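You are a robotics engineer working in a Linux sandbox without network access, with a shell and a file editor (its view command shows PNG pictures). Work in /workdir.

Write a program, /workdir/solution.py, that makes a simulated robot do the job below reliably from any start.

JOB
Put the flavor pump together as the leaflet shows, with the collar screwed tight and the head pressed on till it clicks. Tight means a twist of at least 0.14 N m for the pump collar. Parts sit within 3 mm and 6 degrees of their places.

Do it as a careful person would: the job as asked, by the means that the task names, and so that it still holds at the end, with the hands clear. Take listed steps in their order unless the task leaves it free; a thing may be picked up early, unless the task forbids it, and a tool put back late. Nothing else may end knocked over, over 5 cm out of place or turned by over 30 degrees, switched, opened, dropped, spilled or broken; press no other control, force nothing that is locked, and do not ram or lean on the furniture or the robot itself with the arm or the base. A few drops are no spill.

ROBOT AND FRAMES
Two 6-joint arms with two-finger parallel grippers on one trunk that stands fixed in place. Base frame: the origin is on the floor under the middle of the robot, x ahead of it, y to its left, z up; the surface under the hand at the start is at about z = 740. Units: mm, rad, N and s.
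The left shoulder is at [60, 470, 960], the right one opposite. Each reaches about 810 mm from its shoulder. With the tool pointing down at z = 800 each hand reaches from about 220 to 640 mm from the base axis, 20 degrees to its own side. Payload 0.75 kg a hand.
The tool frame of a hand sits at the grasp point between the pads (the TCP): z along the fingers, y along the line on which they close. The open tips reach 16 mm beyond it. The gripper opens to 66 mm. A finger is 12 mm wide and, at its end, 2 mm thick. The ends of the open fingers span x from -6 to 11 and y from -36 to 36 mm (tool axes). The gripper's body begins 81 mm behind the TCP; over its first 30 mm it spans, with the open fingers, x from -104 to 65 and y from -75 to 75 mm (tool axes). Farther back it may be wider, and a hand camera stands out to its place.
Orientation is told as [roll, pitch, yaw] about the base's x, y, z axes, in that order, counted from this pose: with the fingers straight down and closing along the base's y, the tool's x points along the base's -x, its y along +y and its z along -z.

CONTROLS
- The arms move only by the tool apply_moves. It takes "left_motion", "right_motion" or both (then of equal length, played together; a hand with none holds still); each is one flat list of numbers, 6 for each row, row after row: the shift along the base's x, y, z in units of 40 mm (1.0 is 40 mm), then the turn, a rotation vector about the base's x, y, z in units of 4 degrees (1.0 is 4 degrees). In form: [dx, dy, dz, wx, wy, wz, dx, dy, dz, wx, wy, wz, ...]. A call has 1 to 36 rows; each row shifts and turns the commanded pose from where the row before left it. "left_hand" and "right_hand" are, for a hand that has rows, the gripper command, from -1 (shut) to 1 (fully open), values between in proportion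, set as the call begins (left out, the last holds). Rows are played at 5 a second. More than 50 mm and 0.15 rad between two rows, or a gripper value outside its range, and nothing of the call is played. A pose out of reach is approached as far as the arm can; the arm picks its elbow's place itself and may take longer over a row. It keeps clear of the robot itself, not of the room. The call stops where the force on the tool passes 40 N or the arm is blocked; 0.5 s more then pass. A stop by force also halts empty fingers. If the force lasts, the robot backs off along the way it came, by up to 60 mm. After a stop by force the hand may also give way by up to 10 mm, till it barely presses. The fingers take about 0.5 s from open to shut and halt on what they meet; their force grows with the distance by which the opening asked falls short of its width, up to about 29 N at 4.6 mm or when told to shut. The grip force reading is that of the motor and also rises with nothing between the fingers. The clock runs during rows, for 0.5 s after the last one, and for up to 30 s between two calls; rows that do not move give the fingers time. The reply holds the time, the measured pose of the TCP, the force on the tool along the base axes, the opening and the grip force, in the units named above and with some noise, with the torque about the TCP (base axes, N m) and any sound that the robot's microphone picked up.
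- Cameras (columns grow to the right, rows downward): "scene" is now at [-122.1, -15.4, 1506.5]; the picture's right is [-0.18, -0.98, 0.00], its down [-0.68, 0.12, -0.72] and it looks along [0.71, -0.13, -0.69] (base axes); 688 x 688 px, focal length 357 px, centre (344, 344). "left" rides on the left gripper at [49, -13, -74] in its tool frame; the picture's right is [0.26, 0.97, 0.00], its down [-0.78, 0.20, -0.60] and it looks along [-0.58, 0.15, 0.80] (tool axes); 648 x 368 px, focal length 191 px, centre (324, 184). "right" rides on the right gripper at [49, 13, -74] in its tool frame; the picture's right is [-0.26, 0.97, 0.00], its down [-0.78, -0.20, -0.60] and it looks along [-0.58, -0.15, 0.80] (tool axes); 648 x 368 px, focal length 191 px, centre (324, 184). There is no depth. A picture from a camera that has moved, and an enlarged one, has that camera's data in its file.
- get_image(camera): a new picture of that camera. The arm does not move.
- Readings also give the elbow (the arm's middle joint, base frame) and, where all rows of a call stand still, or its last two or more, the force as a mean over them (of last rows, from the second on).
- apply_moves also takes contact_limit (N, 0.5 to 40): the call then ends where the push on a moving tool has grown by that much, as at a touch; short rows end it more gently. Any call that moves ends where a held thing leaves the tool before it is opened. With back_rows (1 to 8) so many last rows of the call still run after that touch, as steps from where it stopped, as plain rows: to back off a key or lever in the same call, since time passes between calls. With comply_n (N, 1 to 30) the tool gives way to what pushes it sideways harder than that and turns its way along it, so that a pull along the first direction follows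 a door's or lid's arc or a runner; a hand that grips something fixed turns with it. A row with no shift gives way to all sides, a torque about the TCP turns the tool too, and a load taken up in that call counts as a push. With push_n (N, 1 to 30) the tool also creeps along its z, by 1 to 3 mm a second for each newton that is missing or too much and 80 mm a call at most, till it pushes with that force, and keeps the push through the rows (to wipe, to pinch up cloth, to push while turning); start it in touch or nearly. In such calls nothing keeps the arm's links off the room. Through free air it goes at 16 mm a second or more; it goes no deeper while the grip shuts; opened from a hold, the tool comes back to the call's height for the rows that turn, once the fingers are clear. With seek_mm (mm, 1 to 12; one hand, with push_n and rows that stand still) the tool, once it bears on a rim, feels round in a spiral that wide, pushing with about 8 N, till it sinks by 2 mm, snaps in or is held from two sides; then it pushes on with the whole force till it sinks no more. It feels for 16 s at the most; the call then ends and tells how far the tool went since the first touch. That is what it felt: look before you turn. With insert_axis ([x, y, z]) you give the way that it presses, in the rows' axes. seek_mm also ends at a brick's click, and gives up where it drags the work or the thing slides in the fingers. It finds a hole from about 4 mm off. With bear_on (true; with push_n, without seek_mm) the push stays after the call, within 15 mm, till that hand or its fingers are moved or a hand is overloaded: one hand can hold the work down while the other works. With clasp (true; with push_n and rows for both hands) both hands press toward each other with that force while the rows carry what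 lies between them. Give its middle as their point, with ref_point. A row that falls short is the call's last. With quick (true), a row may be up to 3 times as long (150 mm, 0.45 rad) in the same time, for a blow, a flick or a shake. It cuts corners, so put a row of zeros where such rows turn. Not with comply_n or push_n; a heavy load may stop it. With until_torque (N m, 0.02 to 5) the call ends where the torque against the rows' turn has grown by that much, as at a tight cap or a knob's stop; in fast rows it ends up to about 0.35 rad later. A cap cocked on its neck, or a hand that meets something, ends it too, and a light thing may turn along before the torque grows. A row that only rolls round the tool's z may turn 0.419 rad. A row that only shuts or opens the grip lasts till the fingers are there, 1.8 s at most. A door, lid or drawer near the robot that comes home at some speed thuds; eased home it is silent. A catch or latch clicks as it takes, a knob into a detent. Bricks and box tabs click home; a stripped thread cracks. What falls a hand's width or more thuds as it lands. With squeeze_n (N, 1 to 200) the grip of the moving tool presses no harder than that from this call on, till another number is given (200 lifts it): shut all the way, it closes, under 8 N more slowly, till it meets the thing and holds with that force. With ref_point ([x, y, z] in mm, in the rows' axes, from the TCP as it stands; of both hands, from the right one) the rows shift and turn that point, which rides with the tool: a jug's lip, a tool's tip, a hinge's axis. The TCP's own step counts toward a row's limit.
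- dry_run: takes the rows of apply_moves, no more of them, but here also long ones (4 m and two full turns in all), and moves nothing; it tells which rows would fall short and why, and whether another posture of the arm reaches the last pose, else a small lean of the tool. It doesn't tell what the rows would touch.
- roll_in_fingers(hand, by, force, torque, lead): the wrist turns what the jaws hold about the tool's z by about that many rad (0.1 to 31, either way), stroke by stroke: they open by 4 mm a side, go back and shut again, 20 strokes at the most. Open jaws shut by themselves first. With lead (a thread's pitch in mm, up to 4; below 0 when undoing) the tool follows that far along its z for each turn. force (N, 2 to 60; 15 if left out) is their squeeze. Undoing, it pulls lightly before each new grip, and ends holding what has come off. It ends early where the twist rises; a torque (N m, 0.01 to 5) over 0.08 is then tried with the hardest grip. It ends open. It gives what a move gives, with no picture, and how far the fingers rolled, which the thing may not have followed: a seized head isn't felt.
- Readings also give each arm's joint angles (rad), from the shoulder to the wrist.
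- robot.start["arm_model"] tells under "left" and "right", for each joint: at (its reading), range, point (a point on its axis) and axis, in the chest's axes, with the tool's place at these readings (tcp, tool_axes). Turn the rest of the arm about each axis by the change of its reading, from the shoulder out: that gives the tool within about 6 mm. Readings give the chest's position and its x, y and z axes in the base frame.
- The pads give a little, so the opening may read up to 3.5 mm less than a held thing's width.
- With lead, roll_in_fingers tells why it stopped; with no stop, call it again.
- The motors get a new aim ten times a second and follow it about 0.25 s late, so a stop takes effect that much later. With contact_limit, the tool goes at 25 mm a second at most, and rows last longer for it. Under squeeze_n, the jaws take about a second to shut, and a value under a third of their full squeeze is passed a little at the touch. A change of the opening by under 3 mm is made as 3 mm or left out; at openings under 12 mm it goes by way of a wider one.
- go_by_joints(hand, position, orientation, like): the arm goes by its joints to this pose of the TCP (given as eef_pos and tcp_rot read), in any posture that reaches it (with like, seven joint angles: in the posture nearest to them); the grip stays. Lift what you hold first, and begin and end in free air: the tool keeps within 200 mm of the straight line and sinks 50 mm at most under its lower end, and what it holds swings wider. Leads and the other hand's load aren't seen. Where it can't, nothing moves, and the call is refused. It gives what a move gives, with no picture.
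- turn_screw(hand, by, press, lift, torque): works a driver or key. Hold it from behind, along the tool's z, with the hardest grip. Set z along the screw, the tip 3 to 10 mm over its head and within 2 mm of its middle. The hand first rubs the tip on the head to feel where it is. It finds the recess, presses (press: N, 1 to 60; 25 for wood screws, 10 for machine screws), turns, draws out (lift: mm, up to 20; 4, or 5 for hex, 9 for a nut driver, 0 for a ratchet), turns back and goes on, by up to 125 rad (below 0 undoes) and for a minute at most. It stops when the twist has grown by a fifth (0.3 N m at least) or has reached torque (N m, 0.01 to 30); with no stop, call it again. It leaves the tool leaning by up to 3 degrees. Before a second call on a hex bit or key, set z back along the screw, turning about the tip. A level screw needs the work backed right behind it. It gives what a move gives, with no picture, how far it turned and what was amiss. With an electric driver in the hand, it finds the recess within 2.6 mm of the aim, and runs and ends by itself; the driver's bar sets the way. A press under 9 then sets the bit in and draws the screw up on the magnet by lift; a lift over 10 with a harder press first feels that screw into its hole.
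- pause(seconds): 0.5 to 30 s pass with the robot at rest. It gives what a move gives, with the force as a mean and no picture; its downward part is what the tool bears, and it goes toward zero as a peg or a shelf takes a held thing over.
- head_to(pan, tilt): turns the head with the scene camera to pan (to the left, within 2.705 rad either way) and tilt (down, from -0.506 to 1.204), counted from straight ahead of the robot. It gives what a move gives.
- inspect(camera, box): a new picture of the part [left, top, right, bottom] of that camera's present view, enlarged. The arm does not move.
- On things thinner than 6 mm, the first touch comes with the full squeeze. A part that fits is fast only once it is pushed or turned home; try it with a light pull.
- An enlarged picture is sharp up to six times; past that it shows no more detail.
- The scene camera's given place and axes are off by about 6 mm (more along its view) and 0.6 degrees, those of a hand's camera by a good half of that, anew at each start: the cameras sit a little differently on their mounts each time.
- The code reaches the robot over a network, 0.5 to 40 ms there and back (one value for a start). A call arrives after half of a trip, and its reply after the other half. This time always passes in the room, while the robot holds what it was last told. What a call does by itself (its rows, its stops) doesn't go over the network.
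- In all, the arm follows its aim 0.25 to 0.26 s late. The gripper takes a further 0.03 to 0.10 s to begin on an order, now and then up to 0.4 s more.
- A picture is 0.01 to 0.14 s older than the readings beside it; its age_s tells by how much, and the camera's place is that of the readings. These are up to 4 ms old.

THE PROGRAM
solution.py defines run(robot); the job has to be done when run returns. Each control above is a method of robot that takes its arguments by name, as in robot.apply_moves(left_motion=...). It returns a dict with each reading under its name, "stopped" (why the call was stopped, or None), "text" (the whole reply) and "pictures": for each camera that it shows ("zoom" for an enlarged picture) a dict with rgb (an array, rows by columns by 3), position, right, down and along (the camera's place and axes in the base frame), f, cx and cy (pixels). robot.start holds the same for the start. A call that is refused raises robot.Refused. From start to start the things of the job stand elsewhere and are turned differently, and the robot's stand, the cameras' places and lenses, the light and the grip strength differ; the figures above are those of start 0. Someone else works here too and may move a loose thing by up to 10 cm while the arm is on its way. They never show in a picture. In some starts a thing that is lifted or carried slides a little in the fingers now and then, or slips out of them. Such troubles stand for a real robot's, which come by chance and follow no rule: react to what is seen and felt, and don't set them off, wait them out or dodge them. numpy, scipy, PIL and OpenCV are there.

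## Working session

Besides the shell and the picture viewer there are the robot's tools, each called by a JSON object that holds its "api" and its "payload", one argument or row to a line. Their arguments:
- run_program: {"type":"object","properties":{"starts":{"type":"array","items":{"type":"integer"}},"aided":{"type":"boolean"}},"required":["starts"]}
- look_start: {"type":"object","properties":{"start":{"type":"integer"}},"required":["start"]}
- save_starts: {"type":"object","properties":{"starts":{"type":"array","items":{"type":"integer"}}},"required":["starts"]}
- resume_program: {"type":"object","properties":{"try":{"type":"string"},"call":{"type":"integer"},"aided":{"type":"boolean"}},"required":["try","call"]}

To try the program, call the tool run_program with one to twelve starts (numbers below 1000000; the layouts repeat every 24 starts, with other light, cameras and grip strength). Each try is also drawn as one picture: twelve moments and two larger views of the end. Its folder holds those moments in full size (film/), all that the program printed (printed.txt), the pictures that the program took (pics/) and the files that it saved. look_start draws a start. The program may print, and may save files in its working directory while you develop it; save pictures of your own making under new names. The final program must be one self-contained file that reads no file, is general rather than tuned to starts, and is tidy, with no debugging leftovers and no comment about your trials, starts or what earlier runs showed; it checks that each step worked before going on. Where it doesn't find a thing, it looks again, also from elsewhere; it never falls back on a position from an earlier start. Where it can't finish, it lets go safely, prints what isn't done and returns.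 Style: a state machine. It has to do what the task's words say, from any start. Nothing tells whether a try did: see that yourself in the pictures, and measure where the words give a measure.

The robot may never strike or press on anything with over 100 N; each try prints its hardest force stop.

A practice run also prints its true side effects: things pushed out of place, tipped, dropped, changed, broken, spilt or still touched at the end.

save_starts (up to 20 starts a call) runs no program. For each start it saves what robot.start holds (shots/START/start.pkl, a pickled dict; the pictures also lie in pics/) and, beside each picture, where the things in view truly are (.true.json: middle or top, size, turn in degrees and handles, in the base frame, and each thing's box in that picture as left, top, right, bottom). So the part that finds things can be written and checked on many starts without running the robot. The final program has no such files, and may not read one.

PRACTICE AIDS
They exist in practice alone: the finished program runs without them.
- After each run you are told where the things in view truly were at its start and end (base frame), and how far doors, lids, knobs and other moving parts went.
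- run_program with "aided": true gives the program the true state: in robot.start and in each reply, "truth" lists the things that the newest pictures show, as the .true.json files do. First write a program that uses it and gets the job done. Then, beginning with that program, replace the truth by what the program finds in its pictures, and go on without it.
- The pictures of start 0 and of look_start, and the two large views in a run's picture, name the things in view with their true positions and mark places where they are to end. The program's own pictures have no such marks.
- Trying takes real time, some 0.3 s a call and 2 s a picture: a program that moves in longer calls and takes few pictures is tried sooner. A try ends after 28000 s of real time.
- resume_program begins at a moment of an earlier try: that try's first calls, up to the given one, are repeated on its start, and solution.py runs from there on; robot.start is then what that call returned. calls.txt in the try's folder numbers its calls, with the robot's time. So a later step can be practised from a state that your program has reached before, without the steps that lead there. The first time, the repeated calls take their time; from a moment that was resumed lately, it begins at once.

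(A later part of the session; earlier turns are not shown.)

```bash
pkill -f t_seek; cd /workdir; ls; ls dev; wc -l dev/{head,kin,vis,arm,shapes,eyes,scan,world,cell,job}.py
```

```text
__pycache__
dev
dev_c4
dev_c5
dev_old
pics
runs
shots
solution.py
start0
arm.py
arm0.py
build.py
cell.py
dbg.py
ed.py
eyes.py
fitstand.py
head.py
job.py
kin.py
mini.py
mock.py
mont.py
plans.py
plays.py
plot.py
scan.py
shapes.py
t_blob.py
t_bore.py
t_cal.py
t_col.py
t_flip.py
t_hand.py
t_hand2.py
t_loc.py
t_peer.py
t_plan.py
t_scan.py
t_seek.py
t_susp.py
util.py
vis.py
world.py
x10.py
x11.py
x12.py
x13.py
x14.py
x15.py
x16.py
x17.py
x18.py
x19.py
xc.py
xdev.py
xdrop.py
xlog.py
xreach.py
xres.py
xslip.py
    10 dev/head.py
   117 dev/kin.py
   309 dev/vis.py
   234 dev/arm.py
    32 dev/shapes.py
   114 dev/eyes.py
   141 dev/scan.py
   288 dev/world.py
   412 dev/cell.py
   326 dev/job.py
  1983 total
```

```bash
cd /workdir/dev; cat job.py
```

```text
class State(Enum):
    CALIBRATE = auto()
    SURVEY = auto()
    PICK = auto()
    SET_DOWN = auto()
    INSERT = auto()
    PRESS = auto()
    CHECK = auto()
    SCREW = auto()
    RECOVER = auto()
    FINISH = auto()
    GIVE_UP = auto()
    END = auto()


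class Step:
    """One picture of the leaflet: a part goes down over or into a mouth and ends at seat, in the stand's frame.

    mouth: its height on the target. tip: the height on the part that meets it first, and sight: how far above the
    mouth that is for the last look. The part is taken down by depth at most and may be let go from enough on.
    """

    def __init__(self, words, part, seat, target, mouth, depth, enough, tip=0.0, sight=5.0):
        self.words, self.part, self.seat, self.target = words, part, np.array(seat), target
        self.spot = np.append(self.seat[:2] * (target.shape is STAND), mouth)
        self.depth, self.enough, self.tip, self.sight = depth, enough, tip, sight


HOVER = 22
ASIDES = ((0, 0), (0, 0), (1.2, 0), (-1.2, 0), (0, 1.2), (0, -1.2))
THREAD_GRIP = Grip(18, 45, 4)
THREAD_LENGTH, THREAD_PITCH = 7.0, 3.5
TIGHT = 0.25
HARDEST_PRESS = 34
MOST_SETBACKS, MOST_STATES = 7, 200


class Job:
    """The state machine: each state is a method that returns the next state, or raises a Setback."""

    def __init__(self, robot):
        cell = self.cell = Cell(robot)
        self.steps = [
            Step("jar into the square pocket", cell.jar, (0, 42.5, 8), cell.stand, 30, 25, 12),
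            Step("barrel into the jar", cell.barrel, (0, 42.5, 19.5), cell.jar, 105, 63, 11, tip=34),
            Step("ball into the barrel", cell.ball, (0, 42.5, 57), cell.barrel, 110, 1, -2),
            Step("spring into the barrel", cell.spring, (0, 42.5, 71), cell.barrel, 110, 16, 7),
            Step("plunger into the barrel", cell.plunger, (0, 42.5, 109), cell.barrel, 110, 30, 12),
            Step("collar screwed on", cell.collar, (0, 42.5, 99), cell.plunger, 74, 55, 40, tip=31, sight=36),
            Step("dose ring onto the stem", cell.ring, (0, 42.5, 133), cell.plunger, 74, 52, 15),
            Step("cup into the round pocket", cell.cup, (0, -34.7, 20), cell.stand, 30, 14, 6),
            Step("head pressed on", cell.head, (0, 42.5, 169.5), cell.plunger, 74, 20, 2)]
        self.calibrated = self.tight = self.clicked = False
        self.setbacks, self.failed, self.spot = 0, [], None

    def run(self, state=State.CALIBRATE):
        for count in range(MOST_STATES + 1):
            if state is State.END:
                break
            ENTER(self, state)
            try:
                state = getattr(self, state.name.lower())() if count < MOST_STATES else self.give_up()
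            except (Setback, self.cell.link.robot.Refused) as setback:
                print(f"Setback: {setback}")
                self.setbacks += 1
                state = State.RECOVER if self.setbacks <= MOST_SETBACKS else State.GIVE_UP

    @property
    def step(self):
        return self.steps[0]

    def mouth(self, up=0.0):
        """The upright frame of the step's mouth, turned like the stand."""
        step = self.step
        return pose(apply(step.target.pose, step.spot) + UP * up, about(2, yaw_of(self.cell.stand.pose)))

    def tool_at(self, up, aside=(0, 0)):
        """The tool's pose that holds the part's tip that far above the mouth."""
        return shifted(self.mouth(up - self.step.tip), [*aside, 0]) @ inv(self.step.part.pose)

    def calibrate(self):
        if self.cell.survey([self.cell.stand], [self.cell.stand]):
            raise Setback("the stand is nowhere to be seen")
        self.cell.calibrate()
        self.calibrated = True
        return State.SURVEY

    def survey(self):
        cell, part = self.cell, self.step.part
        loose = [thing for thing in cell.things if thing.base is None and thing.holder is None]
        missing = cell.survey(loose, [cell.stand, part, part.base])
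        for thing in missing:
            if thing is not part:
                raise Setback(f"the {thing.name} is nowhere to be seen")
        if part.holder is not None:
            return State.SET_DOWN if self.setbacks == 4 else State.INSERT
        if missing or np.linalg.norm(part.pose[:3, 3] - apply(cell.stand.pose, self.step.seat)) < 12:
            return State.CHECK
        return State.PICK

    def pick(self):
        cell, step = self.cell, self.step
        goal = self.mouth(-step.tip - step.depth)
        plan = Planner(cell.arms, step.part, cell.obstacles(step.part)).first_leg(goal, step.depth + step.tip + 10, self.failed)
        SAY("  plan", plan.arm.side, plan.cost, lean_of(step.part.pose @ plan.take), plan.grip.height, "" if plan.goal is goal else plan.goal[:3, 2:].T.ravel())
        cell.rest(cell.other(plan.arm))
        on_stem = step.part.base is cell.plunger and step.part is cell.head
        self.failed.append((plan.arm, step.part.pose @ plan.take))
        cell.take(step.part, plan)
        self.failed.pop()
        if on_stem:
            return State.PRESS
        plan.arm.slide(cell.lifted(plan.arm, shifted(plan.arm.tool(), UP * 40), 10))
        self.spot = None if plan.goal is goal else plan.goal
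        return State.INSERT if self.spot is None else State.SET_DOWN

    def set_down(self):
        """Puts the held part on the table, to be taken anew."""
        cell, part = self.cell, self.step.part
        arm, spots = part.holder, free_spots(part, cell.obstacles(), True) if self.spot is None else [self.spot]
        self.spot = None
        spot = min(spots, key=lambda s: cell.suit(part, s) + 10 * (not stands(s)), default=None)
        if spot is None or not np.isfinite(cell.suit(part, spot)):
            raise Setback(f"there is no place to put the {part.name} down")
        cell.travel(arm, cell.lifted(arm, shifted(spot, UP * 30) @ inv(part.pose), 12))
        doubt, guesses = cell.in_hand(part, wide=True)
        place, shares = cell.refine([cell.shoot(arm, part.skin(), 1.5)], {part: doubt}, arm, guesses)[part]
        if shares[0] > part.likeness:
            part.pose = place
        middle = apply(part.pose, part.shape.middle)
        arm.slide(shifted(spot, UP * 15) @ inv(part.pose), contact_limit=12)
        arm.settle(shifted(spot, UP * 10) @ inv(part.pose), middle, 2, 3)
        arm.sink(shifted(spot, UP * -10) @ inv(part.pose), middle, force=3.5)
        cell.let_go(arm, part.grip.opening)
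        part.pose = shifted(spot, (part.pose - spot)[:3, 3] * [1, 1, 0])
        if not stands(spot):
            part.lose()
        return State.SURVEY

    def align(self, arms, wide):
        """Finds the held part and the target together, from the given hands."""
        cell, step = self.cell, self.step
        part, target = step.part, step.target
        reach = 32 if wide else 20
        ends = np.vstack([apply(self.mouth(), np.array(box((-reach, reach), (-reach, reach), (-22, 0)))),
                          apply(part.place(), np.array(box((-14, 14), (-14, 14), (0, 20 + step.tip * (part is cell.barrel)))))])
        target.pivot = pose(step.spot)
        doubt, guesses = cell.in_hand(part, wide)
        spreads = {part: doubt, target: [4, 4, 3, 0.01, 0.01, 0.04] if wide else [1.8, 1.8, 1.5, 0.01, 0.01, 0.005]}
        found = cell.refine([cell.shoot(arm, ends, 1.1) for arm in arms], spreads, part.holder, guesses)
        for thing, (_, shares) in found.items():
            if thing is not cell.ball and not np.nan_to_num(shares).max() > thing.likeness:
                raise Setback(f"the {thing.name} isn't where it should be")
        part.pose = found[part][0]
        cell.note(target, found[target][0])

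    def insert(self):
        cell, step = self.cell, self.step
        part, arm = step.part, step.part.holder
        if not np.isfinite(cell.suit(part, self.mouth(-step.tip - step.depth))):
            return State.SET_DOWN
        cell.travel(arm, self.tool_at(step.tip + HOVER))
        eyes = [arm]
        if cell.watch(cell.other(arm), self.mouth()[:3, 3], self.tool_at(0)):
            eyes.append(cell.other(arm))
        self.align(eyes, wide=True)
        for aside in ASIDES:
            arm.slide(self.tool_at(step.sight + 3), contact_limit=12)
            arm.settle(self.tool_at(step.sight), apply(part.pose, UP * step.tip), 0.8, 2.0)
            self.align(eyes, wide=False)
            tip = apply(part.pose, UP * step.tip)
            if step.sight > 10:
                arm.slide(self.tool_at(6), contact_limit=12)
            arm.settle(self.tool_at(4, aside), tip, 0.5, 2.0)
            depth = step.depth - arm.sink(self.tool_at(-step.depth, aside), tip, steer=8)
            SAY("  sunk", depth, arm.miss(self.tool_at(0), tip)[:2], arm.push(), arm.gap())
            if depth > step.enough and cell.holds(part):
                break
            arm.slide(shifted(arm.tool(), UP * (depth + step.sight + 3)))
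        else:
            raise Setback(f"the {part.name} doesn't go in")
        if part is cell.head:
            return State.PRESS
        cell.let_go(arm, min(part.grip.opening + 2, 66))
        part.base = step.target
        return State.CHECK

    def press(self):
        """Turns the head on the stem till its spout points to the cup, and presses it on."""
        cell, head = self.cell, self.cell.head
        arm, foot = head.holder, head.pose[:3, 3]
        level = self.tool_at(arm.miss(self.tool_at(0), foot)[2] * -1)
        if np.abs(arm.miss(level, foot)[3:]).max() > 0.04:
            arm.slide(level)
        if not self.clicked:
            self.clicked = arm.bear_down(self.tool_at(-self.step.depth - 5), foot, HARDEST_PRESS)
        SAY("  pressed", self.clicked, arm.miss(self.tool_at(0), foot)[:3], arm.push())
        arm.relax()
        cell.let_go(arm, 55)
        head.base = self.step.target
        return State.CHECK

    def seating(self, seat):
        """Looks at the step's part from both hands: its pose in the room, or None if it isn't at about its seat."""
        cell, part, stand = self.cell, self.step.part, self.cell.stand
        middle = apply(stand.pose @ seat, part.shape.middle)
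        eyes = [arm for arm in cell.arms if cell.watch(arm, middle, cell.other(arm).tool())] or cell.arms
        part.pose = stand.pose @ seat
        points = np.vstack([part.skin(), apply(stand.pose, np.array(box((-55, 55), (-20, 85), (30,))))])
        part.pivot, stand.pivot = pose(part.shape.middle), pose([0, 42.5, 30])
        spreads = {part: [2.5, 2.5, 6, 0.03, 0.03, 0.08 if part is cell.head else 0.015], stand: [3, 3, 1.5, 0.005, 0.005, 0.04]}
        found = cell.refine([cell.shoot(arm, points) for arm in eyes], spreads, eyes[0])
        if not np.nan_to_num(found[stand][1]).max() > stand.likeness:
            raise Setback("the stand isn't where it was")
        cell.note(stand, upright(found[stand][0]))
        return stand.pose @ inv(found[stand][0]) @ found[part][0] if np.nanmean(found[part][1]) > part.likeness else None

    def check(self):
        """Sees whether the step's part sits in its place, and goes on to the next step if it does."""
        cell, step = self.cell, self.step
        part, loose = step.part, step.part is cell.collar and not self.tight
        seat = pose(step.seat + UP * THREAD_LENGTH * loose)
        if part in (cell.ball, cell.spring):
            place = cell.stand.pose @ seat if cell.in_barrel(part) else None
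        else:
            place = self.seating(seat)
        if place is None:
            part.lose()
            raise Setback(f"the {part.name} isn't in its place")
        part.pose, part.base = place, step.target
        off = between(seat, inv(cell.stand.pose) @ part.pose)
        off[5] = wrap(off[5], part.symmetry) if part.symmetry else 0
        SAY("  seated", off[:3], np.degrees(off[3:]))
        sits = np.hypot(*off[:2]) < 5 and off[2] < 3 and np.abs(off[3:]).max() < 0.085
        if not sits or part is cell.head and not self.clicked and self.setbacks < 2:
            print(f"Setback: the {part.name} doesn't sit right")
            self.setbacks += 1
            if self.setbacks > MOST_SETBACKS:
                return State.GIVE_UP
            if part is not cell.collar or loose:
                return State.PICK
            self.tight, loose = False, True
        part.pose = upright(part.pose)
        if loose:
            return State.SCREW
        self.steps.pop(0)
        self.setbacks, self.failed = 0, []
        return State.SURVEY if self.steps else State.FINISH

    def screw(self):
        """Turns the collar by swinging the hand round it, stroke by stroke, till it resists."""
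        cell, collar, grip = self.cell, self.cell.collar, THREAD_GRIP
        arm, tilt, (first, last) = plan_swing(cell.arms, collar, grip, cell.obstacles(collar, cell.plunger, cell.barrel))

        def tool(spin, down=0.0):
            return shifted(collar.pose @ grip.tool(spin, tilt), -UP * down)

        def swing(start, end, down, speed):
            path = [arm.solve(tool(spin, down)) for spin in np.linspace(start, end, int(abs(end - start) / 0.05) + 2)[1:]]
            if any(q is None for q in path) or not arm.follow(path, speed):
                raise Setback("the hand was stopped at the collar")

        cell.rest(cell.other(arm))
        middle = (first + last) / 2
        cell.approach(collar, arm, grip.tool(middle, tilt))
        arm.slide(tool(middle), contact_limit=12)
        swing(middle, first, 0, 0.7)
        marks = np.linspace(first, last, int((first - last) / 0.1) + 2)
        twists, turned = [], 0.0
        while not self.tight:
            if turned > 2 * np.pi * (THREAD_LENGTH / THREAD_PITCH + 1.2):
                raise Setback("the collar doesn't get tight")
            if len(twists) % 3 == 2:
                cell.study(collar, arm, 1.5)
            arm.settle(tool(first), grip.point, 1.0, 2.5, 8)
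            if abs(arm.grip(0, squeeze_n=grip.squeeze) - grip.width) > 4.5:
                raise Setback("the fingers missed the collar")
            idle, stroke = np.median(twists, axis=0) if twists else np.full(len(marks) - 1, 0.07), []
            for start, end, usual in zip(marks, marks[1:], idle):
                swing(start, end, 2.5, 0.9)
                stroke.append(arm.reading("torque")[2])
                self.tight = stroke[-1] - usual > TIGHT
                if self.tight:
                    break
            STROKES.append((np.degrees(turned), *stroke, *arm.miss(tool(end), grip.point)[:3], collar.pose[2, 3]))
            arm.grip(58)
            twists.append(stroke)
            turned += first - end
            collar.pose = shifted(collar.pose, -UP * THREAD_PITCH * (first - end) / (2 * np.pi))
            swing(end, middle if self.tight else first, 0, 1.2)
        SAY("  screwed", np.degrees(turned), len(twists), np.concatenate(twists)[-6:])
        cell.let_go(arm, 66)
        return State.CHECK

    def recover(self):
        """Frees the hands and notes a part that is lost."""
        cell = self.cell
        for arm in cell.arms:
            arm.anchor()
            part = cell.load(arm)
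            if part and not cell.holds(part):
                part.lose()
            if cell.load(arm) is None and arm.gap() < 60:
                arm.grip(min(arm.gap() + 16, 66))
            if cell.room(arm, arm.tool()) < 30:
                arm.slide(cell.lifted(arm, shifted(arm.tool(), UP * 30), 15))
        return State.SURVEY if self.calibrated else State.CALIBRATE

    def finish(self):
        self.cell.rest(*self.cell.arms)
        print("The pump is put together.")
        return State.END

    def give_up(self):
        """Puts down what is held, if that can be done, and says what is left."""
        cell = self.cell
        holding = any(cell.load(arm) for arm in cell.arms)
        for action in [self.recover] + [self.set_down] * holding + [lambda arm=arm: cell.rest(arm) for arm in cell.arms]:
            with suppress(Setback, cell.link.robot.Refused):
                action()
        print("Not done: " + "; ".join(step.words for step in self.steps))
        return State.END


def run(robot):
    Job(robot).run()
```

```bash
cd /workdir/dev; cat cell.py
```

```text
WORK_X = (230, 720)
WORK_YS = ((-470, -150), (-160, 100), (90, 380))
STAND_VIEWS = ((0.0, 0.38, 60, 925), (0.7, 0.52, 70, 925), (-0.6, 0.56, 80, 925), (0.1, 0.7, 150, 935))


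def heading_to(arm, point):
    way = point - arm.kin.shoulder
    return np.arctan2(way[1], way[0])


class Cell:
    """The robot with its cameras and what it knows of the things."""

    def __init__(self, robot):
        self.link = Link(robot)
        self.arms = [Arm(self.link, "left"), Arm(self.link, "right")]
        self.cameras = {arm: HandCamera(self.link, arm) for arm in self.arms}
        self.scene = SceneCamera(self.link)
        self.stand = Thing("stand", STAND, GREY, symmetry=2 * np.pi)
        self.block = Thing("drying block", BLOCK, BROWN, symmetry=np.pi)
        standing, fallen = ["standing"], ["fallen"]
        self.collar = Thing("collar", COLLAR, BLACK, [Grip(22, 45, 4), Grip(17, 45, 9, use=fallen)])
        self.head = Thing("head", HEAD, BLACK, [Grip(24, 34, 4)], 2 * np.pi)
        self.ring = Thing("dose ring", RING, RED, [Grip(8, 22, 12, low=True)], reversible=True)
        self.jar = Thing("jar", JAR, CLEAR, [Grip(99, 36, 8, risk=25), Grip(55, 56, 4, use=fallen),
                                             Grip(24, 56, 4, use=fallen, risk=8)], np.pi / 2, 0.3)
        self.cup = Thing("cup", CUP, STEEL, [Grip(40, 46, 4, squeeze=10), Grip(26, 43.5, 6, squeeze=10, use=fallen)], likeness=0.47)
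        self.barrel = Thing("barrel", BARREL, WHITE, [Grip(105.5, 25, 11)], likeness=0.35)
        self.ball = Thing("ball", BALL, STEEL, [Grip(6, 12, 14.5, low=True, steepest=30)], likeness=0.3)
        self.spring = Thing("spring", SPRING, STEEL, [Grip(30, 17.6, 6, use=standing), Grip(28, 17.6, 12, low=True, use=fallen)],
                            likeness=0.2, reversible=True)
        self.plunger = Thing("plunger", PLUNGER, WHITE, [Grip(52, 10, 5, use=standing), Grip(64, 10, 5, use=standing),
                                                         Grip(50, 10, 13.5, low=True, use=fallen)])
        self.things = [self.stand, self.block, self.collar, self.head, self.ring, self.jar, self.cup,
                       self.barrel, self.ball, self.spring, self.plunger]
        self.wells = {self.barrel: pose([-70, 0, 6]), self.spring: pose([-20, 0, 22]),
                      self.plunger: pose([25, 0, 23]), self.ball: pose([70, 0, 30])}
        for part in self.wells:
            part.base = self.block

    def other(self, arm):
        return self.arms[1 - self.arms.index(arm)]

    def load(self, arm):
        return next((thing for thing in self.things if thing.holder is arm), None)

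    def riders(self, base):
        return [thing for thing in self.things if thing.base is base]

    def obstacles(self, *without):
        return [(t.shape, t.pose) for t in self.things if t.pose is not None and t.holder is None and t not in without]

    def note(self, thing, place):
        """Takes down a thing's pose; what sits on it goes along."""
        for rider in self.riders(thing):
            self.note(rider, place @ (self.wells[rider] if thing is self.block else inv(thing.pose) @ rider.pose))
        thing.pose = place

    # Moving about

    def bulk(self, arm):
        """Points of a hand and of what it holds, in the tool's frame."""
        part = self.load(arm)
        return np.vstack([hand_points(arm.gap()), *([apply(part.pose, part.shape.skin)] if part else [])])

    def room(self, arm, tool):
        return clearance(apply(tool, self.bulk(arm)), self.obstacles()).min()

    def travel(self, arm, tool):
        goal = arm.solve(tool)
        path = None if goal is None else route(arm, goal, self.bulk(arm), self.obstacles() + [(HAND, self.other(arm).tool())])
        if path is None:
            raise Setback(f"the {arm.side} arm found no free way")
        if not arm.follow(path):
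            raise Setback(f"the {arm.side} arm was stopped")

    def lifted(self, arm, tool, room):
        """The pose tool, raised as far as it takes to give the hand that much room."""
        return next((t for t in (shifted(tool, UP * up) for up in range(0, 150, 6)) if self.room(arm, t) >= room), tool)

    def rest(self, *arms):
        for arm in arms:
            side = np.sign(arm.kin.shoulder[1])
            tool = pose([370, 400 * side, 1030], tool_axes(-0.2 * side, 0.25))
            if np.linalg.norm(arm.tool()[:3, 3] - tool[:3, 3]) > 50:
                self.travel(arm, tool)

    def station(self, arm, options, obstacles):
        """Takes an empty hand to the best of some (cost, tool pose) and opens it; False if none will do."""
        rated, points = [(np.inf, None)], hand_points(66)
        for cost, tool in options:
            room = clearance(apply(tool, points), self.obstacles() + obstacles).min()
            cost += 0.3 * strain(arm, arm.solve(tool)) + (max(40 - room, 0) / 8) ** 2
            rated.append((cost if room > 18 else np.inf, tool))
        cost, tool = min(rated, key=lambda option: option[0])
        if np.isfinite(cost) and not alike(arm.tool(), tool, 25, 0.15):
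            self.travel(arm, tool)
        if np.isfinite(cost) and arm.gap() < 60:
            arm.grip(66)
        return np.isfinite(cost)

    def eye_at(self, arm, eye, axes):
        return pose(eye - axes @ self.cameras[arm].mount[:3, 3], axes)

    def watch(self, arm, target, busy):
        """Sets a hand up to look at the point target from the side, across the other hand's pose busy."""
        options = []
        for swing, distance in product(np.radians([0, -15, 15, -30, 30, -45, 45]), (190, 220, 250, 290)):
            heading = heading_to(arm, target) + swing
            across = np.cos(heading - np.arctan2(busy[1, 2], busy[0, 2]))
            eye = target - distance * (about(2, heading) @ about(1, 0.52))[:, 0]
            options.append((distance / 60 + 6 * across ** 2, self.eye_at(arm, eye, tool_axes(heading, 0.6))))
        return self.station(arm, options, [(HAND, shifted(busy, UP * up)) for up in (0, 60)])

    def peer(self, arm, target):
        """Sets a hand's camera straight over the point target, to look down past the fingers."""
        camera, options = self.cameras[arm], []
        fingers = np.vstack(Fingers(66).spread(FINGER_POINTS)) - camera.mount[:3, 3]
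        for swing, tilt, roll, height in product((-0.4, 0, 0.4), np.arange(0.4, 1.2, 0.15), np.arange(-3, 3.1, 0.25), (135, 160)):
            axes = tool_axes(heading_to(arm, target) + swing, tilt) @ about(2, roll)
            tool = self.eye_at(arm, target + UP * height, axes)
            if np.hypot(*(fingers @ axes.T)[:, :2].T).min() > 12 and camera.takes_in(tool, target):
                options.append((tilt, tool))
        return self.station(arm, options, [(HAND, self.other(arm).tool())])

    def circle(self, arm, target, swing):
        """Sets a hand up, too high to touch a lost part, to look down at the point target from about the bearing swing."""
        options = []
        for share, tilt, distance in product((1, 0.7, 0.4, 0.1), (0.3, 0.45, 0.6, 0.75), (260, 300, 340)):
            heading = heading_to(arm, target) + swing * share
            tool = self.eye_at(arm, target - distance * tool_axes(heading, tilt + 0.15)[:, 2], tool_axes(heading, tilt))
            if tool[2, 3] > TABLE + 190:
                options.append((distance / 60 - 6 * share + 4 * abs(tilt - 0.6), tool))
        return self.station(arm, options, [(HAND, self.other(arm).tool())])

    def overlook(self, arm, tool, target):
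        """Takes a hand to near the pose tool, drawn back or leaning less till the point target is well in view."""
        camera, options = self.cameras[arm], []
        back = -unit((tool @ camera.mount)[:3, 2] * [1, 1, 0])
        for away, up, nod in product((0, 35, 70, 105), (25, 50, 80), (0, 0.15, 0.3, 0.45)):
            drawn = shifted(tool, back * away + UP * up) @ pose(np.zeros(3), about(1, nod))
            if camera.takes_in(drawn, target):
                options.append((abs(away - 30) / 30 + up / 30 + nod / 0.15, drawn))
        return self.station(arm, options, [(HAND, self.other(arm).tool())])

    # Looking

    def shoot(self, arm, points, margin=1.15):
        """A picture from a hand, with what the other hand hides masked out."""
        for a in self.arms:
            a.park()
        picture = self.cameras[arm].shoot(points, margin)
        picture.arm, picture.tools = arm, {a: a.tool() for a in self.arms}
        other = self.other(arm)
        frame = inv(picture.pose) @ picture.tools[other]
        if frame[2, 3] > 70:
            Fingers(other.gap()).block(picture, frame, 2.5)
        return picture

    def scene_views(self):
        self.rest(*self.arms)
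        return [Overview(self.scene.shoot(np.array(box(WORK_X, np.add(ys, (-70, 70)), (TABLE, TABLE + 60))), 1.0), WORK_X, ys)
                for ys in WORK_YS]

    def hand_views(self):
        """The table once more, from the hands that are free."""
        views = []
        for arm in self.arms:
            side = np.sign(arm.kin.shoulder[1])
            for x, y in ((230, 90), (330, 300), (400, 80)) if self.load(arm) is None else ():
                self.travel(arm, pose([x, y * side, 1060], tool_axes(-0.3 * side, 0.1)))
                views.append(Overview(self.shoot(arm, None), (x + 20, x + 320), (y * side - 180, y * side + 180), 120))
            self.rest(arm)
        return views

    def search(self, thing, views):
        """Looks all over the table for a thing that stands."""
        rating, place = pick_out(views, thing, thing.attitudes(np.eye(4), np.radians(5)), self.obstacles(thing, *self.riders(thing)))
        RATINGS.append((thing.name, "search", rating))
        if rating > 1 and thing is self.block:
            place = max((place, place @ spun(np.pi)), key=lambda p: sum(
                confirm(views, part, p @ self.wells[part])[0] for part in self.riders(thing) if part.tint is WHITE))
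        if rating > 1:
            SAY("  found", thing.name, rating, place[:3, 3], np.degrees(yaw_of(place))) if thing.pose is not None or thing.home is not None else None
            self.note(thing, place)
        return rating > 1

    def make_out(self, part, pictures, ray):
        """Finds a part near a ray, in any attitude, in some pictures from one hand; False if it isn't there."""
        radius, obstacles, found = part.shape.radius, self.obstacles(part), [(0.0, None)]
        stretch = np.linspace(ray.at(20), ray.at(30 + radius), 4) * [1, 1, 0] + UP * (TABLE + 20)
        raised = clearance(stretch, [(t.shape, t.pose) for t in (self.stand, self.block) if t.pose is not None], 0).min() < 35
        levels = np.linspace(0, 33, int(130 / radius) + 1) if raised else [0]
        doubt = [4, 4, 4] + [0.12 if free else 1e-6 for free in (part is not self.ball, part is not self.ball, part.symmetry)]
        part.pivot = pose(part.shape.middle)
        for start in [part.home, *sift(pictures, part, ray, levels)]:
            part.pose = start
            for _ in range(2):
                part.pose, shares = self.refine(pictures, {part: doubt}, pictures[0].arm)[part]
            counts = np.array([len(picture.outline(part.shape, inv(picture.pose) @ part.pose)[0]) for picture in pictures])
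            fits = np.nansum(shares * counts) > part.likeness * counts.sum() and apply(part.pose, part.shape.middle)[0] < WORK_X[1]
            if fits and (start is part.home or not buried(part.skin(), obstacles)):
                found.append((np.nansum((shares - 0.2) * counts), part.pose))
        part.pose = max(found, key=itemgetter(0))[1]
        DEV(self, part, pictures, ray, found)
        return part.pose is not None

    def look_round(self, part, ray):
        """Looks from several sides for a part near a ray; False if it isn't there."""
        arm = min((a for a in self.arms if not self.load(a)), key=lambda a: np.linalg.norm(a.kin.shoulder - ray.point))
        self.rest(self.other(arm))
        square = np.array(box((-1, 1), (-1, 1), (0,))) * (25 + part.shape.radius)
        region = np.vstack([ray.at(20) + square, ray.at(30 + part.shape.radius) + square])
        pictures = [self.shoot(arm, region, 1.0) for swing in (-0.9, 0, 0.9) if self.circle(arm, region.mean(0), swing)]
        return len(pictures) > 1 and self.make_out(part, pictures, ray)

    def seek(self, part, views, earlier):
        """Looks closely wherever a lost part may have come to rest, and once more at a part that has fallen over."""
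        known = [t for t in self.things if t.pose is not None and (t.grips or not earlier)]
        for ray in suspects(views, earlier, part, known) + [Ray(apply(part.home, part.shape.middle))]:
            if self.look_round(part, ray) and (stands(part.pose) or self.look_round(part, Ray(apply(part.pose, part.shape.middle)))):
                return True
        return False

    def find(self, thing, views, earlier=()):
        return thing.home is not None and self.seek(thing, views, earlier) or self.search(thing, views)

    def survey(self, things, needed):
        """Checks that the things are where they were, and else looks for them; for those needed, also from the hands.

        Returns the needed things that are missing.
        """
        views = self.scene_views()
        missing = [thing for thing in things if thing.pose is None or confirm(views, thing, thing.pose)[0] < 1]
        RATINGS.extend((thing.name, "confirm", confirm(views, thing, thing.pose)[0]) for thing in things if thing.pose is not None)
        for thing in missing:
            thing.lose()
        missing = [thing for thing in missing if not self.find(thing, views, thing.seen) and thing in needed]
        for thing in self.things:
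            if thing.pose is not None and thing.holder is None:
                thing.seen = [view.picture.tone for view in views]
        views = self.hand_views() if missing else []
        return [thing for thing in missing if not self.find(thing, views)]

    def frames(self, picture, view, things, poses):
        for thing, place in zip(things, poses):
            if thing.holder is None:
                yield view @ place
            elif thing.holder is picture.arm:
                yield inv(self.cameras[picture.arm].mount) @ place
            else:
                yield view @ picture.tools[thing.holder] @ place

    def refine(self, pictures, spreads, lead, guesses=()):
        """Fits things to pictures, in the frame of the arm lead. spreads: each thing's doubt round its pivot.

        guesses: further places to start the first thing from. Returns for each thing its fitted pose and how well its outline fits each picture.
        """
        things = list(spreads)
        rest = [t for t in self.things if t.pose is not None and t not in things and not t.shape.clear]
        moved = [np.linalg.norm((p.tools[lead] - pictures[-1].tools[lead])[:3, 3]) if p.arm is lead else 200 for p in pictures]
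        doubts = [np.repeat([0.25 + distance / 160, 0.0015 + distance / 6e4], 3) for distance in moved]
        spread = np.concatenate(list(spreads.values()) + doubts)
        fixed = [list(zip([t.shape for t in rest], self.frames(p, inv(p.pose), rest, [t.pose for t in rest]))) for p in pictures]

        def poses(x):
            return [t.pose @ t.pivot @ nudge(x[6 * k:6 * k + 6]) @ inv(t.pivot) for k, t in enumerate(things)]

        def sightings(x):
            found, places = [], poses(x)
            for k, picture in enumerate(pictures, len(things)):
                frames = list(self.frames(picture, inv(picture.pose @ nudge(x[6 * k:6 * k + 6])), things, places))
                for thing, frame in zip(things, frames):
                    screens = [(t.shape, f) for t, f in zip(things, frames) if t is not thing and not t.shape.clear]
                    found.append((picture, thing.shape, frame, screens + fixed[k - len(things)]))
            return found

        def merit(result):
            return np.nan_to_num(result[2]).sum() - 0.002 * np.sum((result[0] / spread) ** 2)

        starts = [np.pad(guess, (0, len(spread) - 6)) for guess in [np.zeros(6), *guesses]]
        starts = starts[:1] + [catch(sightings, spread, start) for start in starts]
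        x, _, shares = max((fit(sightings, spread, start, (5, 3, 2, 1.3, 1.0)) for start in starts), key=merit)
        SHOW(things, sightings(x), shares, x)
        return dict(zip(things, zip(poses(x), shares.reshape(len(pictures), len(things)).T)))

    def study(self, thing, arm, doubt, earlier=()):
        """Takes the pose of a thing at rest from a new picture and earlier ones of the same hand."""
        picture = self.shoot(arm, thing.skin(), 1.2 + 2.5 * doubt / thing.shape.radius)
        thing.pivot = pose(thing.shape.middle, thing.pose[:3, :3].T)
        spread = [doubt, doubt, 2, 0.01, 0.01, 0.06 if thing.period(thing.pose) else 1e-6]
        place, shares = self.refine([*earlier, picture], {thing: spread}, arm)[thing]
        if not shares[-1] > thing.likeness:
            thing.lose()
            raise Setback(f"the {thing.name} isn't where it was")
        axes = about(2, yaw_of(place @ inv(thing.pose))) @ thing.pose[:3, :3]
        self.note(thing, pose(apply(place, thing.shape.middle) - axes @ thing.shape.middle, axes))
        return picture

    def in_barrel(self, part):
        """Looks down the barrel for the ball or the spring, whose steel stands out from its white."""
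        barrel, mouth = self.barrel, UP * 110
        for arm in sorted(self.arms, key=lambda a: np.linalg.norm(a.kin.shoulder - barrel.pose[:3, 3])):
            self.rest(self.other(arm))
            if self.peer(arm, apply(barrel.pose, mouth)):
                break
        picture = self.shoot(arm, apply(barrel.pose, mouth + box((-22, 22), (-22, 22), (0,))))
        barrel.pivot = pose(mouth)
        place, shares = self.refine([picture], {barrel: [3, 3, 1.5, 0.01, 0.01, 1e-6]}, arm)[barrel]

        def brightness(rings):
            points = np.vstack([BALL.solids[0].rim(radius, z, 0.3 * radius)[0] for radius, z in rings])
            return picture.sample(picture.pixels(apply(inv(picture.pose) @ place, points))[None])[0, :, 0]

        rings = [(1, 44), (2.5, 44), (4, 44)] if part is self.ball else [(8, 60), (8, 70), (8, 80), (8, 88)]
        steel = np.mean(np.abs(brightness(rings) - np.median(brightness([(15, 97)]))) > 0.23)
        SAY("  steel", steel)
        return shares[0] > barrel.likeness and steel > 0.3

    def calibrate(self):
        """Finds how the cameras sit and how the joints' readings are off, from views of the stand."""
        views, first, stand = [], self.stand.pose, self.stand.pose
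        for arm in self.arms:
            camera, pictures = self.cameras[arm], []
            for swing, tilt, back, height in STAND_VIEWS:
                axes = tool_axes(heading_to(arm, first[:3, 3]) + swing, tilt)
                tools = [pose([*first[:2, 3] - d * unit(axes[:2, 2]), height], axes) for d in range(back, back + 150, 10)]
                self.travel(arm, next((t for t in tools if strain(arm, arm.solve(t)) < 12), tools[-1]))
                pictures.append(camera.shoot(mask=False))
            self.rest(arm)
            camera.find_mount(pictures)
            for picture in pictures:
                tool, covariance, share = resect(picture, arm.tool(picture.joints), camera.mount, stand)
                RATINGS.append(("stand", "resect", share))
                if share > self.stand.likeness:
                    views.append((arm, picture.joints, inv(stand) @ tool, covariance))
                    stand, misses = find_offsets(self.arms, views, stand)
        scene = self.scene_views()
        rating, seen = confirm(scene, self.stand, first)
        SAY("  calibrated", len(views), misses if views else None, stand[:2, 3] - first[:2, 3], rating)
        if len(views) < 7 or misses.max() > 3.5 or rating < 1:
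            raise Setback("the views of the stand don't agree")
        self.scene.pose = stand @ inv(seen) @ self.scene.pose
        pictures = [view.picture for view in scene]
        x = fit(lambda x: [(p, STAND, inv(self.scene.pose @ nudge(x)) @ stand) for p in pictures], [6, 6, 12, 0.008, 0.008, 0.008])[0]
        self.scene.pose, self.stand.pose = self.scene.pose @ nudge(x), stand

    # Handling

    def approach(self, part, arm, local):
        """Brings the open hand over a part, looking on the way. local: the tool's pose in the part's frame."""
        tool = part.pose @ local
        over = part.skin()[:, 2].max() + 20 - tool[2, 3]
        if not self.overlook(arm, shifted(tool, UP * over), np.append(apply(part.pose, part.shape.middle)[:2], part.skin()[:, 2].min())):
            raise Setback(f"the {arm.side} hand can't look at the {part.name}")
        if part.base is self.block:
            self.study(self.block, arm, 6)
        picture = self.study(part, arm, 1.5 if part.base is self.block else 6)
        self.travel(arm, self.lifted(arm, shifted(part.pose @ local, UP * over - unit(tool[:3, 2] * [1, 1, 0]) * 10), 6))
        self.study(part, arm, 2, [picture])
        return over

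    def take(self, part, plan):
        """Closes the fingers on a part, without lifting it."""
        arm, grip, point = plan.arm, plan.grip, plan.grip.point
        over = self.approach(part, arm, plan.take)
        tool = part.pose @ plan.take
        arm.grip(grip.opening)
        arm.settle(shifted(tool, UP * over), point, 1.5, 4)
        arm.slide(shifted(tool, UP * 8), contact_limit=12)
        arm.settle(shifted(tool, UP * 8), point, 0.7, 3)
        arm.sink(shifted(tool, UP * (-6 if grip.low else 1)), point, steer=20, force=3.5)
        before = arm.miss(tool, point)
        if before[2] < -6:
            raise Setback(f"the fingers didn't get down round the {part.name}")
        gap = arm.grip(0, squeeze_n=grip.squeeze)
        SAY("  gripped", before[:3], gap)
        if not -4.5 < gap - grip.width < 9:
            raise Setback(f"the fingers missed the {part.name}")
        held = inv(arm.tool()) @ tool @ inv(plan.leave)
        held[1, 3] -= apply(held, UP * grip.height)[1]
        part.holder, part.grip, part.base, part.home, part.pose = arm, grip, None, part.pose, held

    def holds(self, part):
        return part.holder.gap() > part.grip.width - 7

    def in_hand(self, part, wide):
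        """The doubt about a held part's pose, and poses to try: it may slide along the pads and turn about their normal."""
        if not self.holds(part):
            raise Setback(f"the {part.name} has slipped out of the fingers")
        part.pivot = pose(UP * part.grip.height, about(2, np.arctan2(-part.pose[1, 0], part.pose[1, 1])))
        if not wide or part is self.ball:
            return [1.5, 0.4, 1.5, 0.01, 0.04, 0.025], []
        outward = np.sign((part.pose @ part.pivot)[2, 0]) * part.grip.width
        guesses = [(share * outward, 0, z, 0, 0, 0) for share in (0, 0.2, 0.4) for z in (0, -7, -14) if share or z]
        guesses += [(0, 0, z, 0, b, 0) for z in (0, -9) for b in (-0.15, 0.15)]
        return [4, 0.5, 6, 0.012, 0.12, 0.05], guesses + [(0, 0, 0, 0, 0, c) for c in (-0.07, 0.07) if part.symmetry]

    def let_go(self, arm, opening):
        part = self.load(arm)
        if part:
            part.pose, part.holder = part.place(), None
        arm.grip(opening)
        arm.slide(shifted(arm.tool(), UP * 25 - arm.tool()[:3, 2] * 20))

    def suit(self, part, goal):
        """Picks, among a held part's like turns, the one that its arm leaves best at goal; returns the cost."""
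        arm = part.holder
        turns = np.arange(0, 2 * np.pi - 1e-6, part.symmetry or np.radians(10))
        costs = [hold_cost(arm, part.grip, goal @ inv(part.pose @ spun(a)), self.obstacles()) for a in turns]
        part.pose = part.pose @ spun(turns[np.argmin(costs)])
        return min(costs)
```

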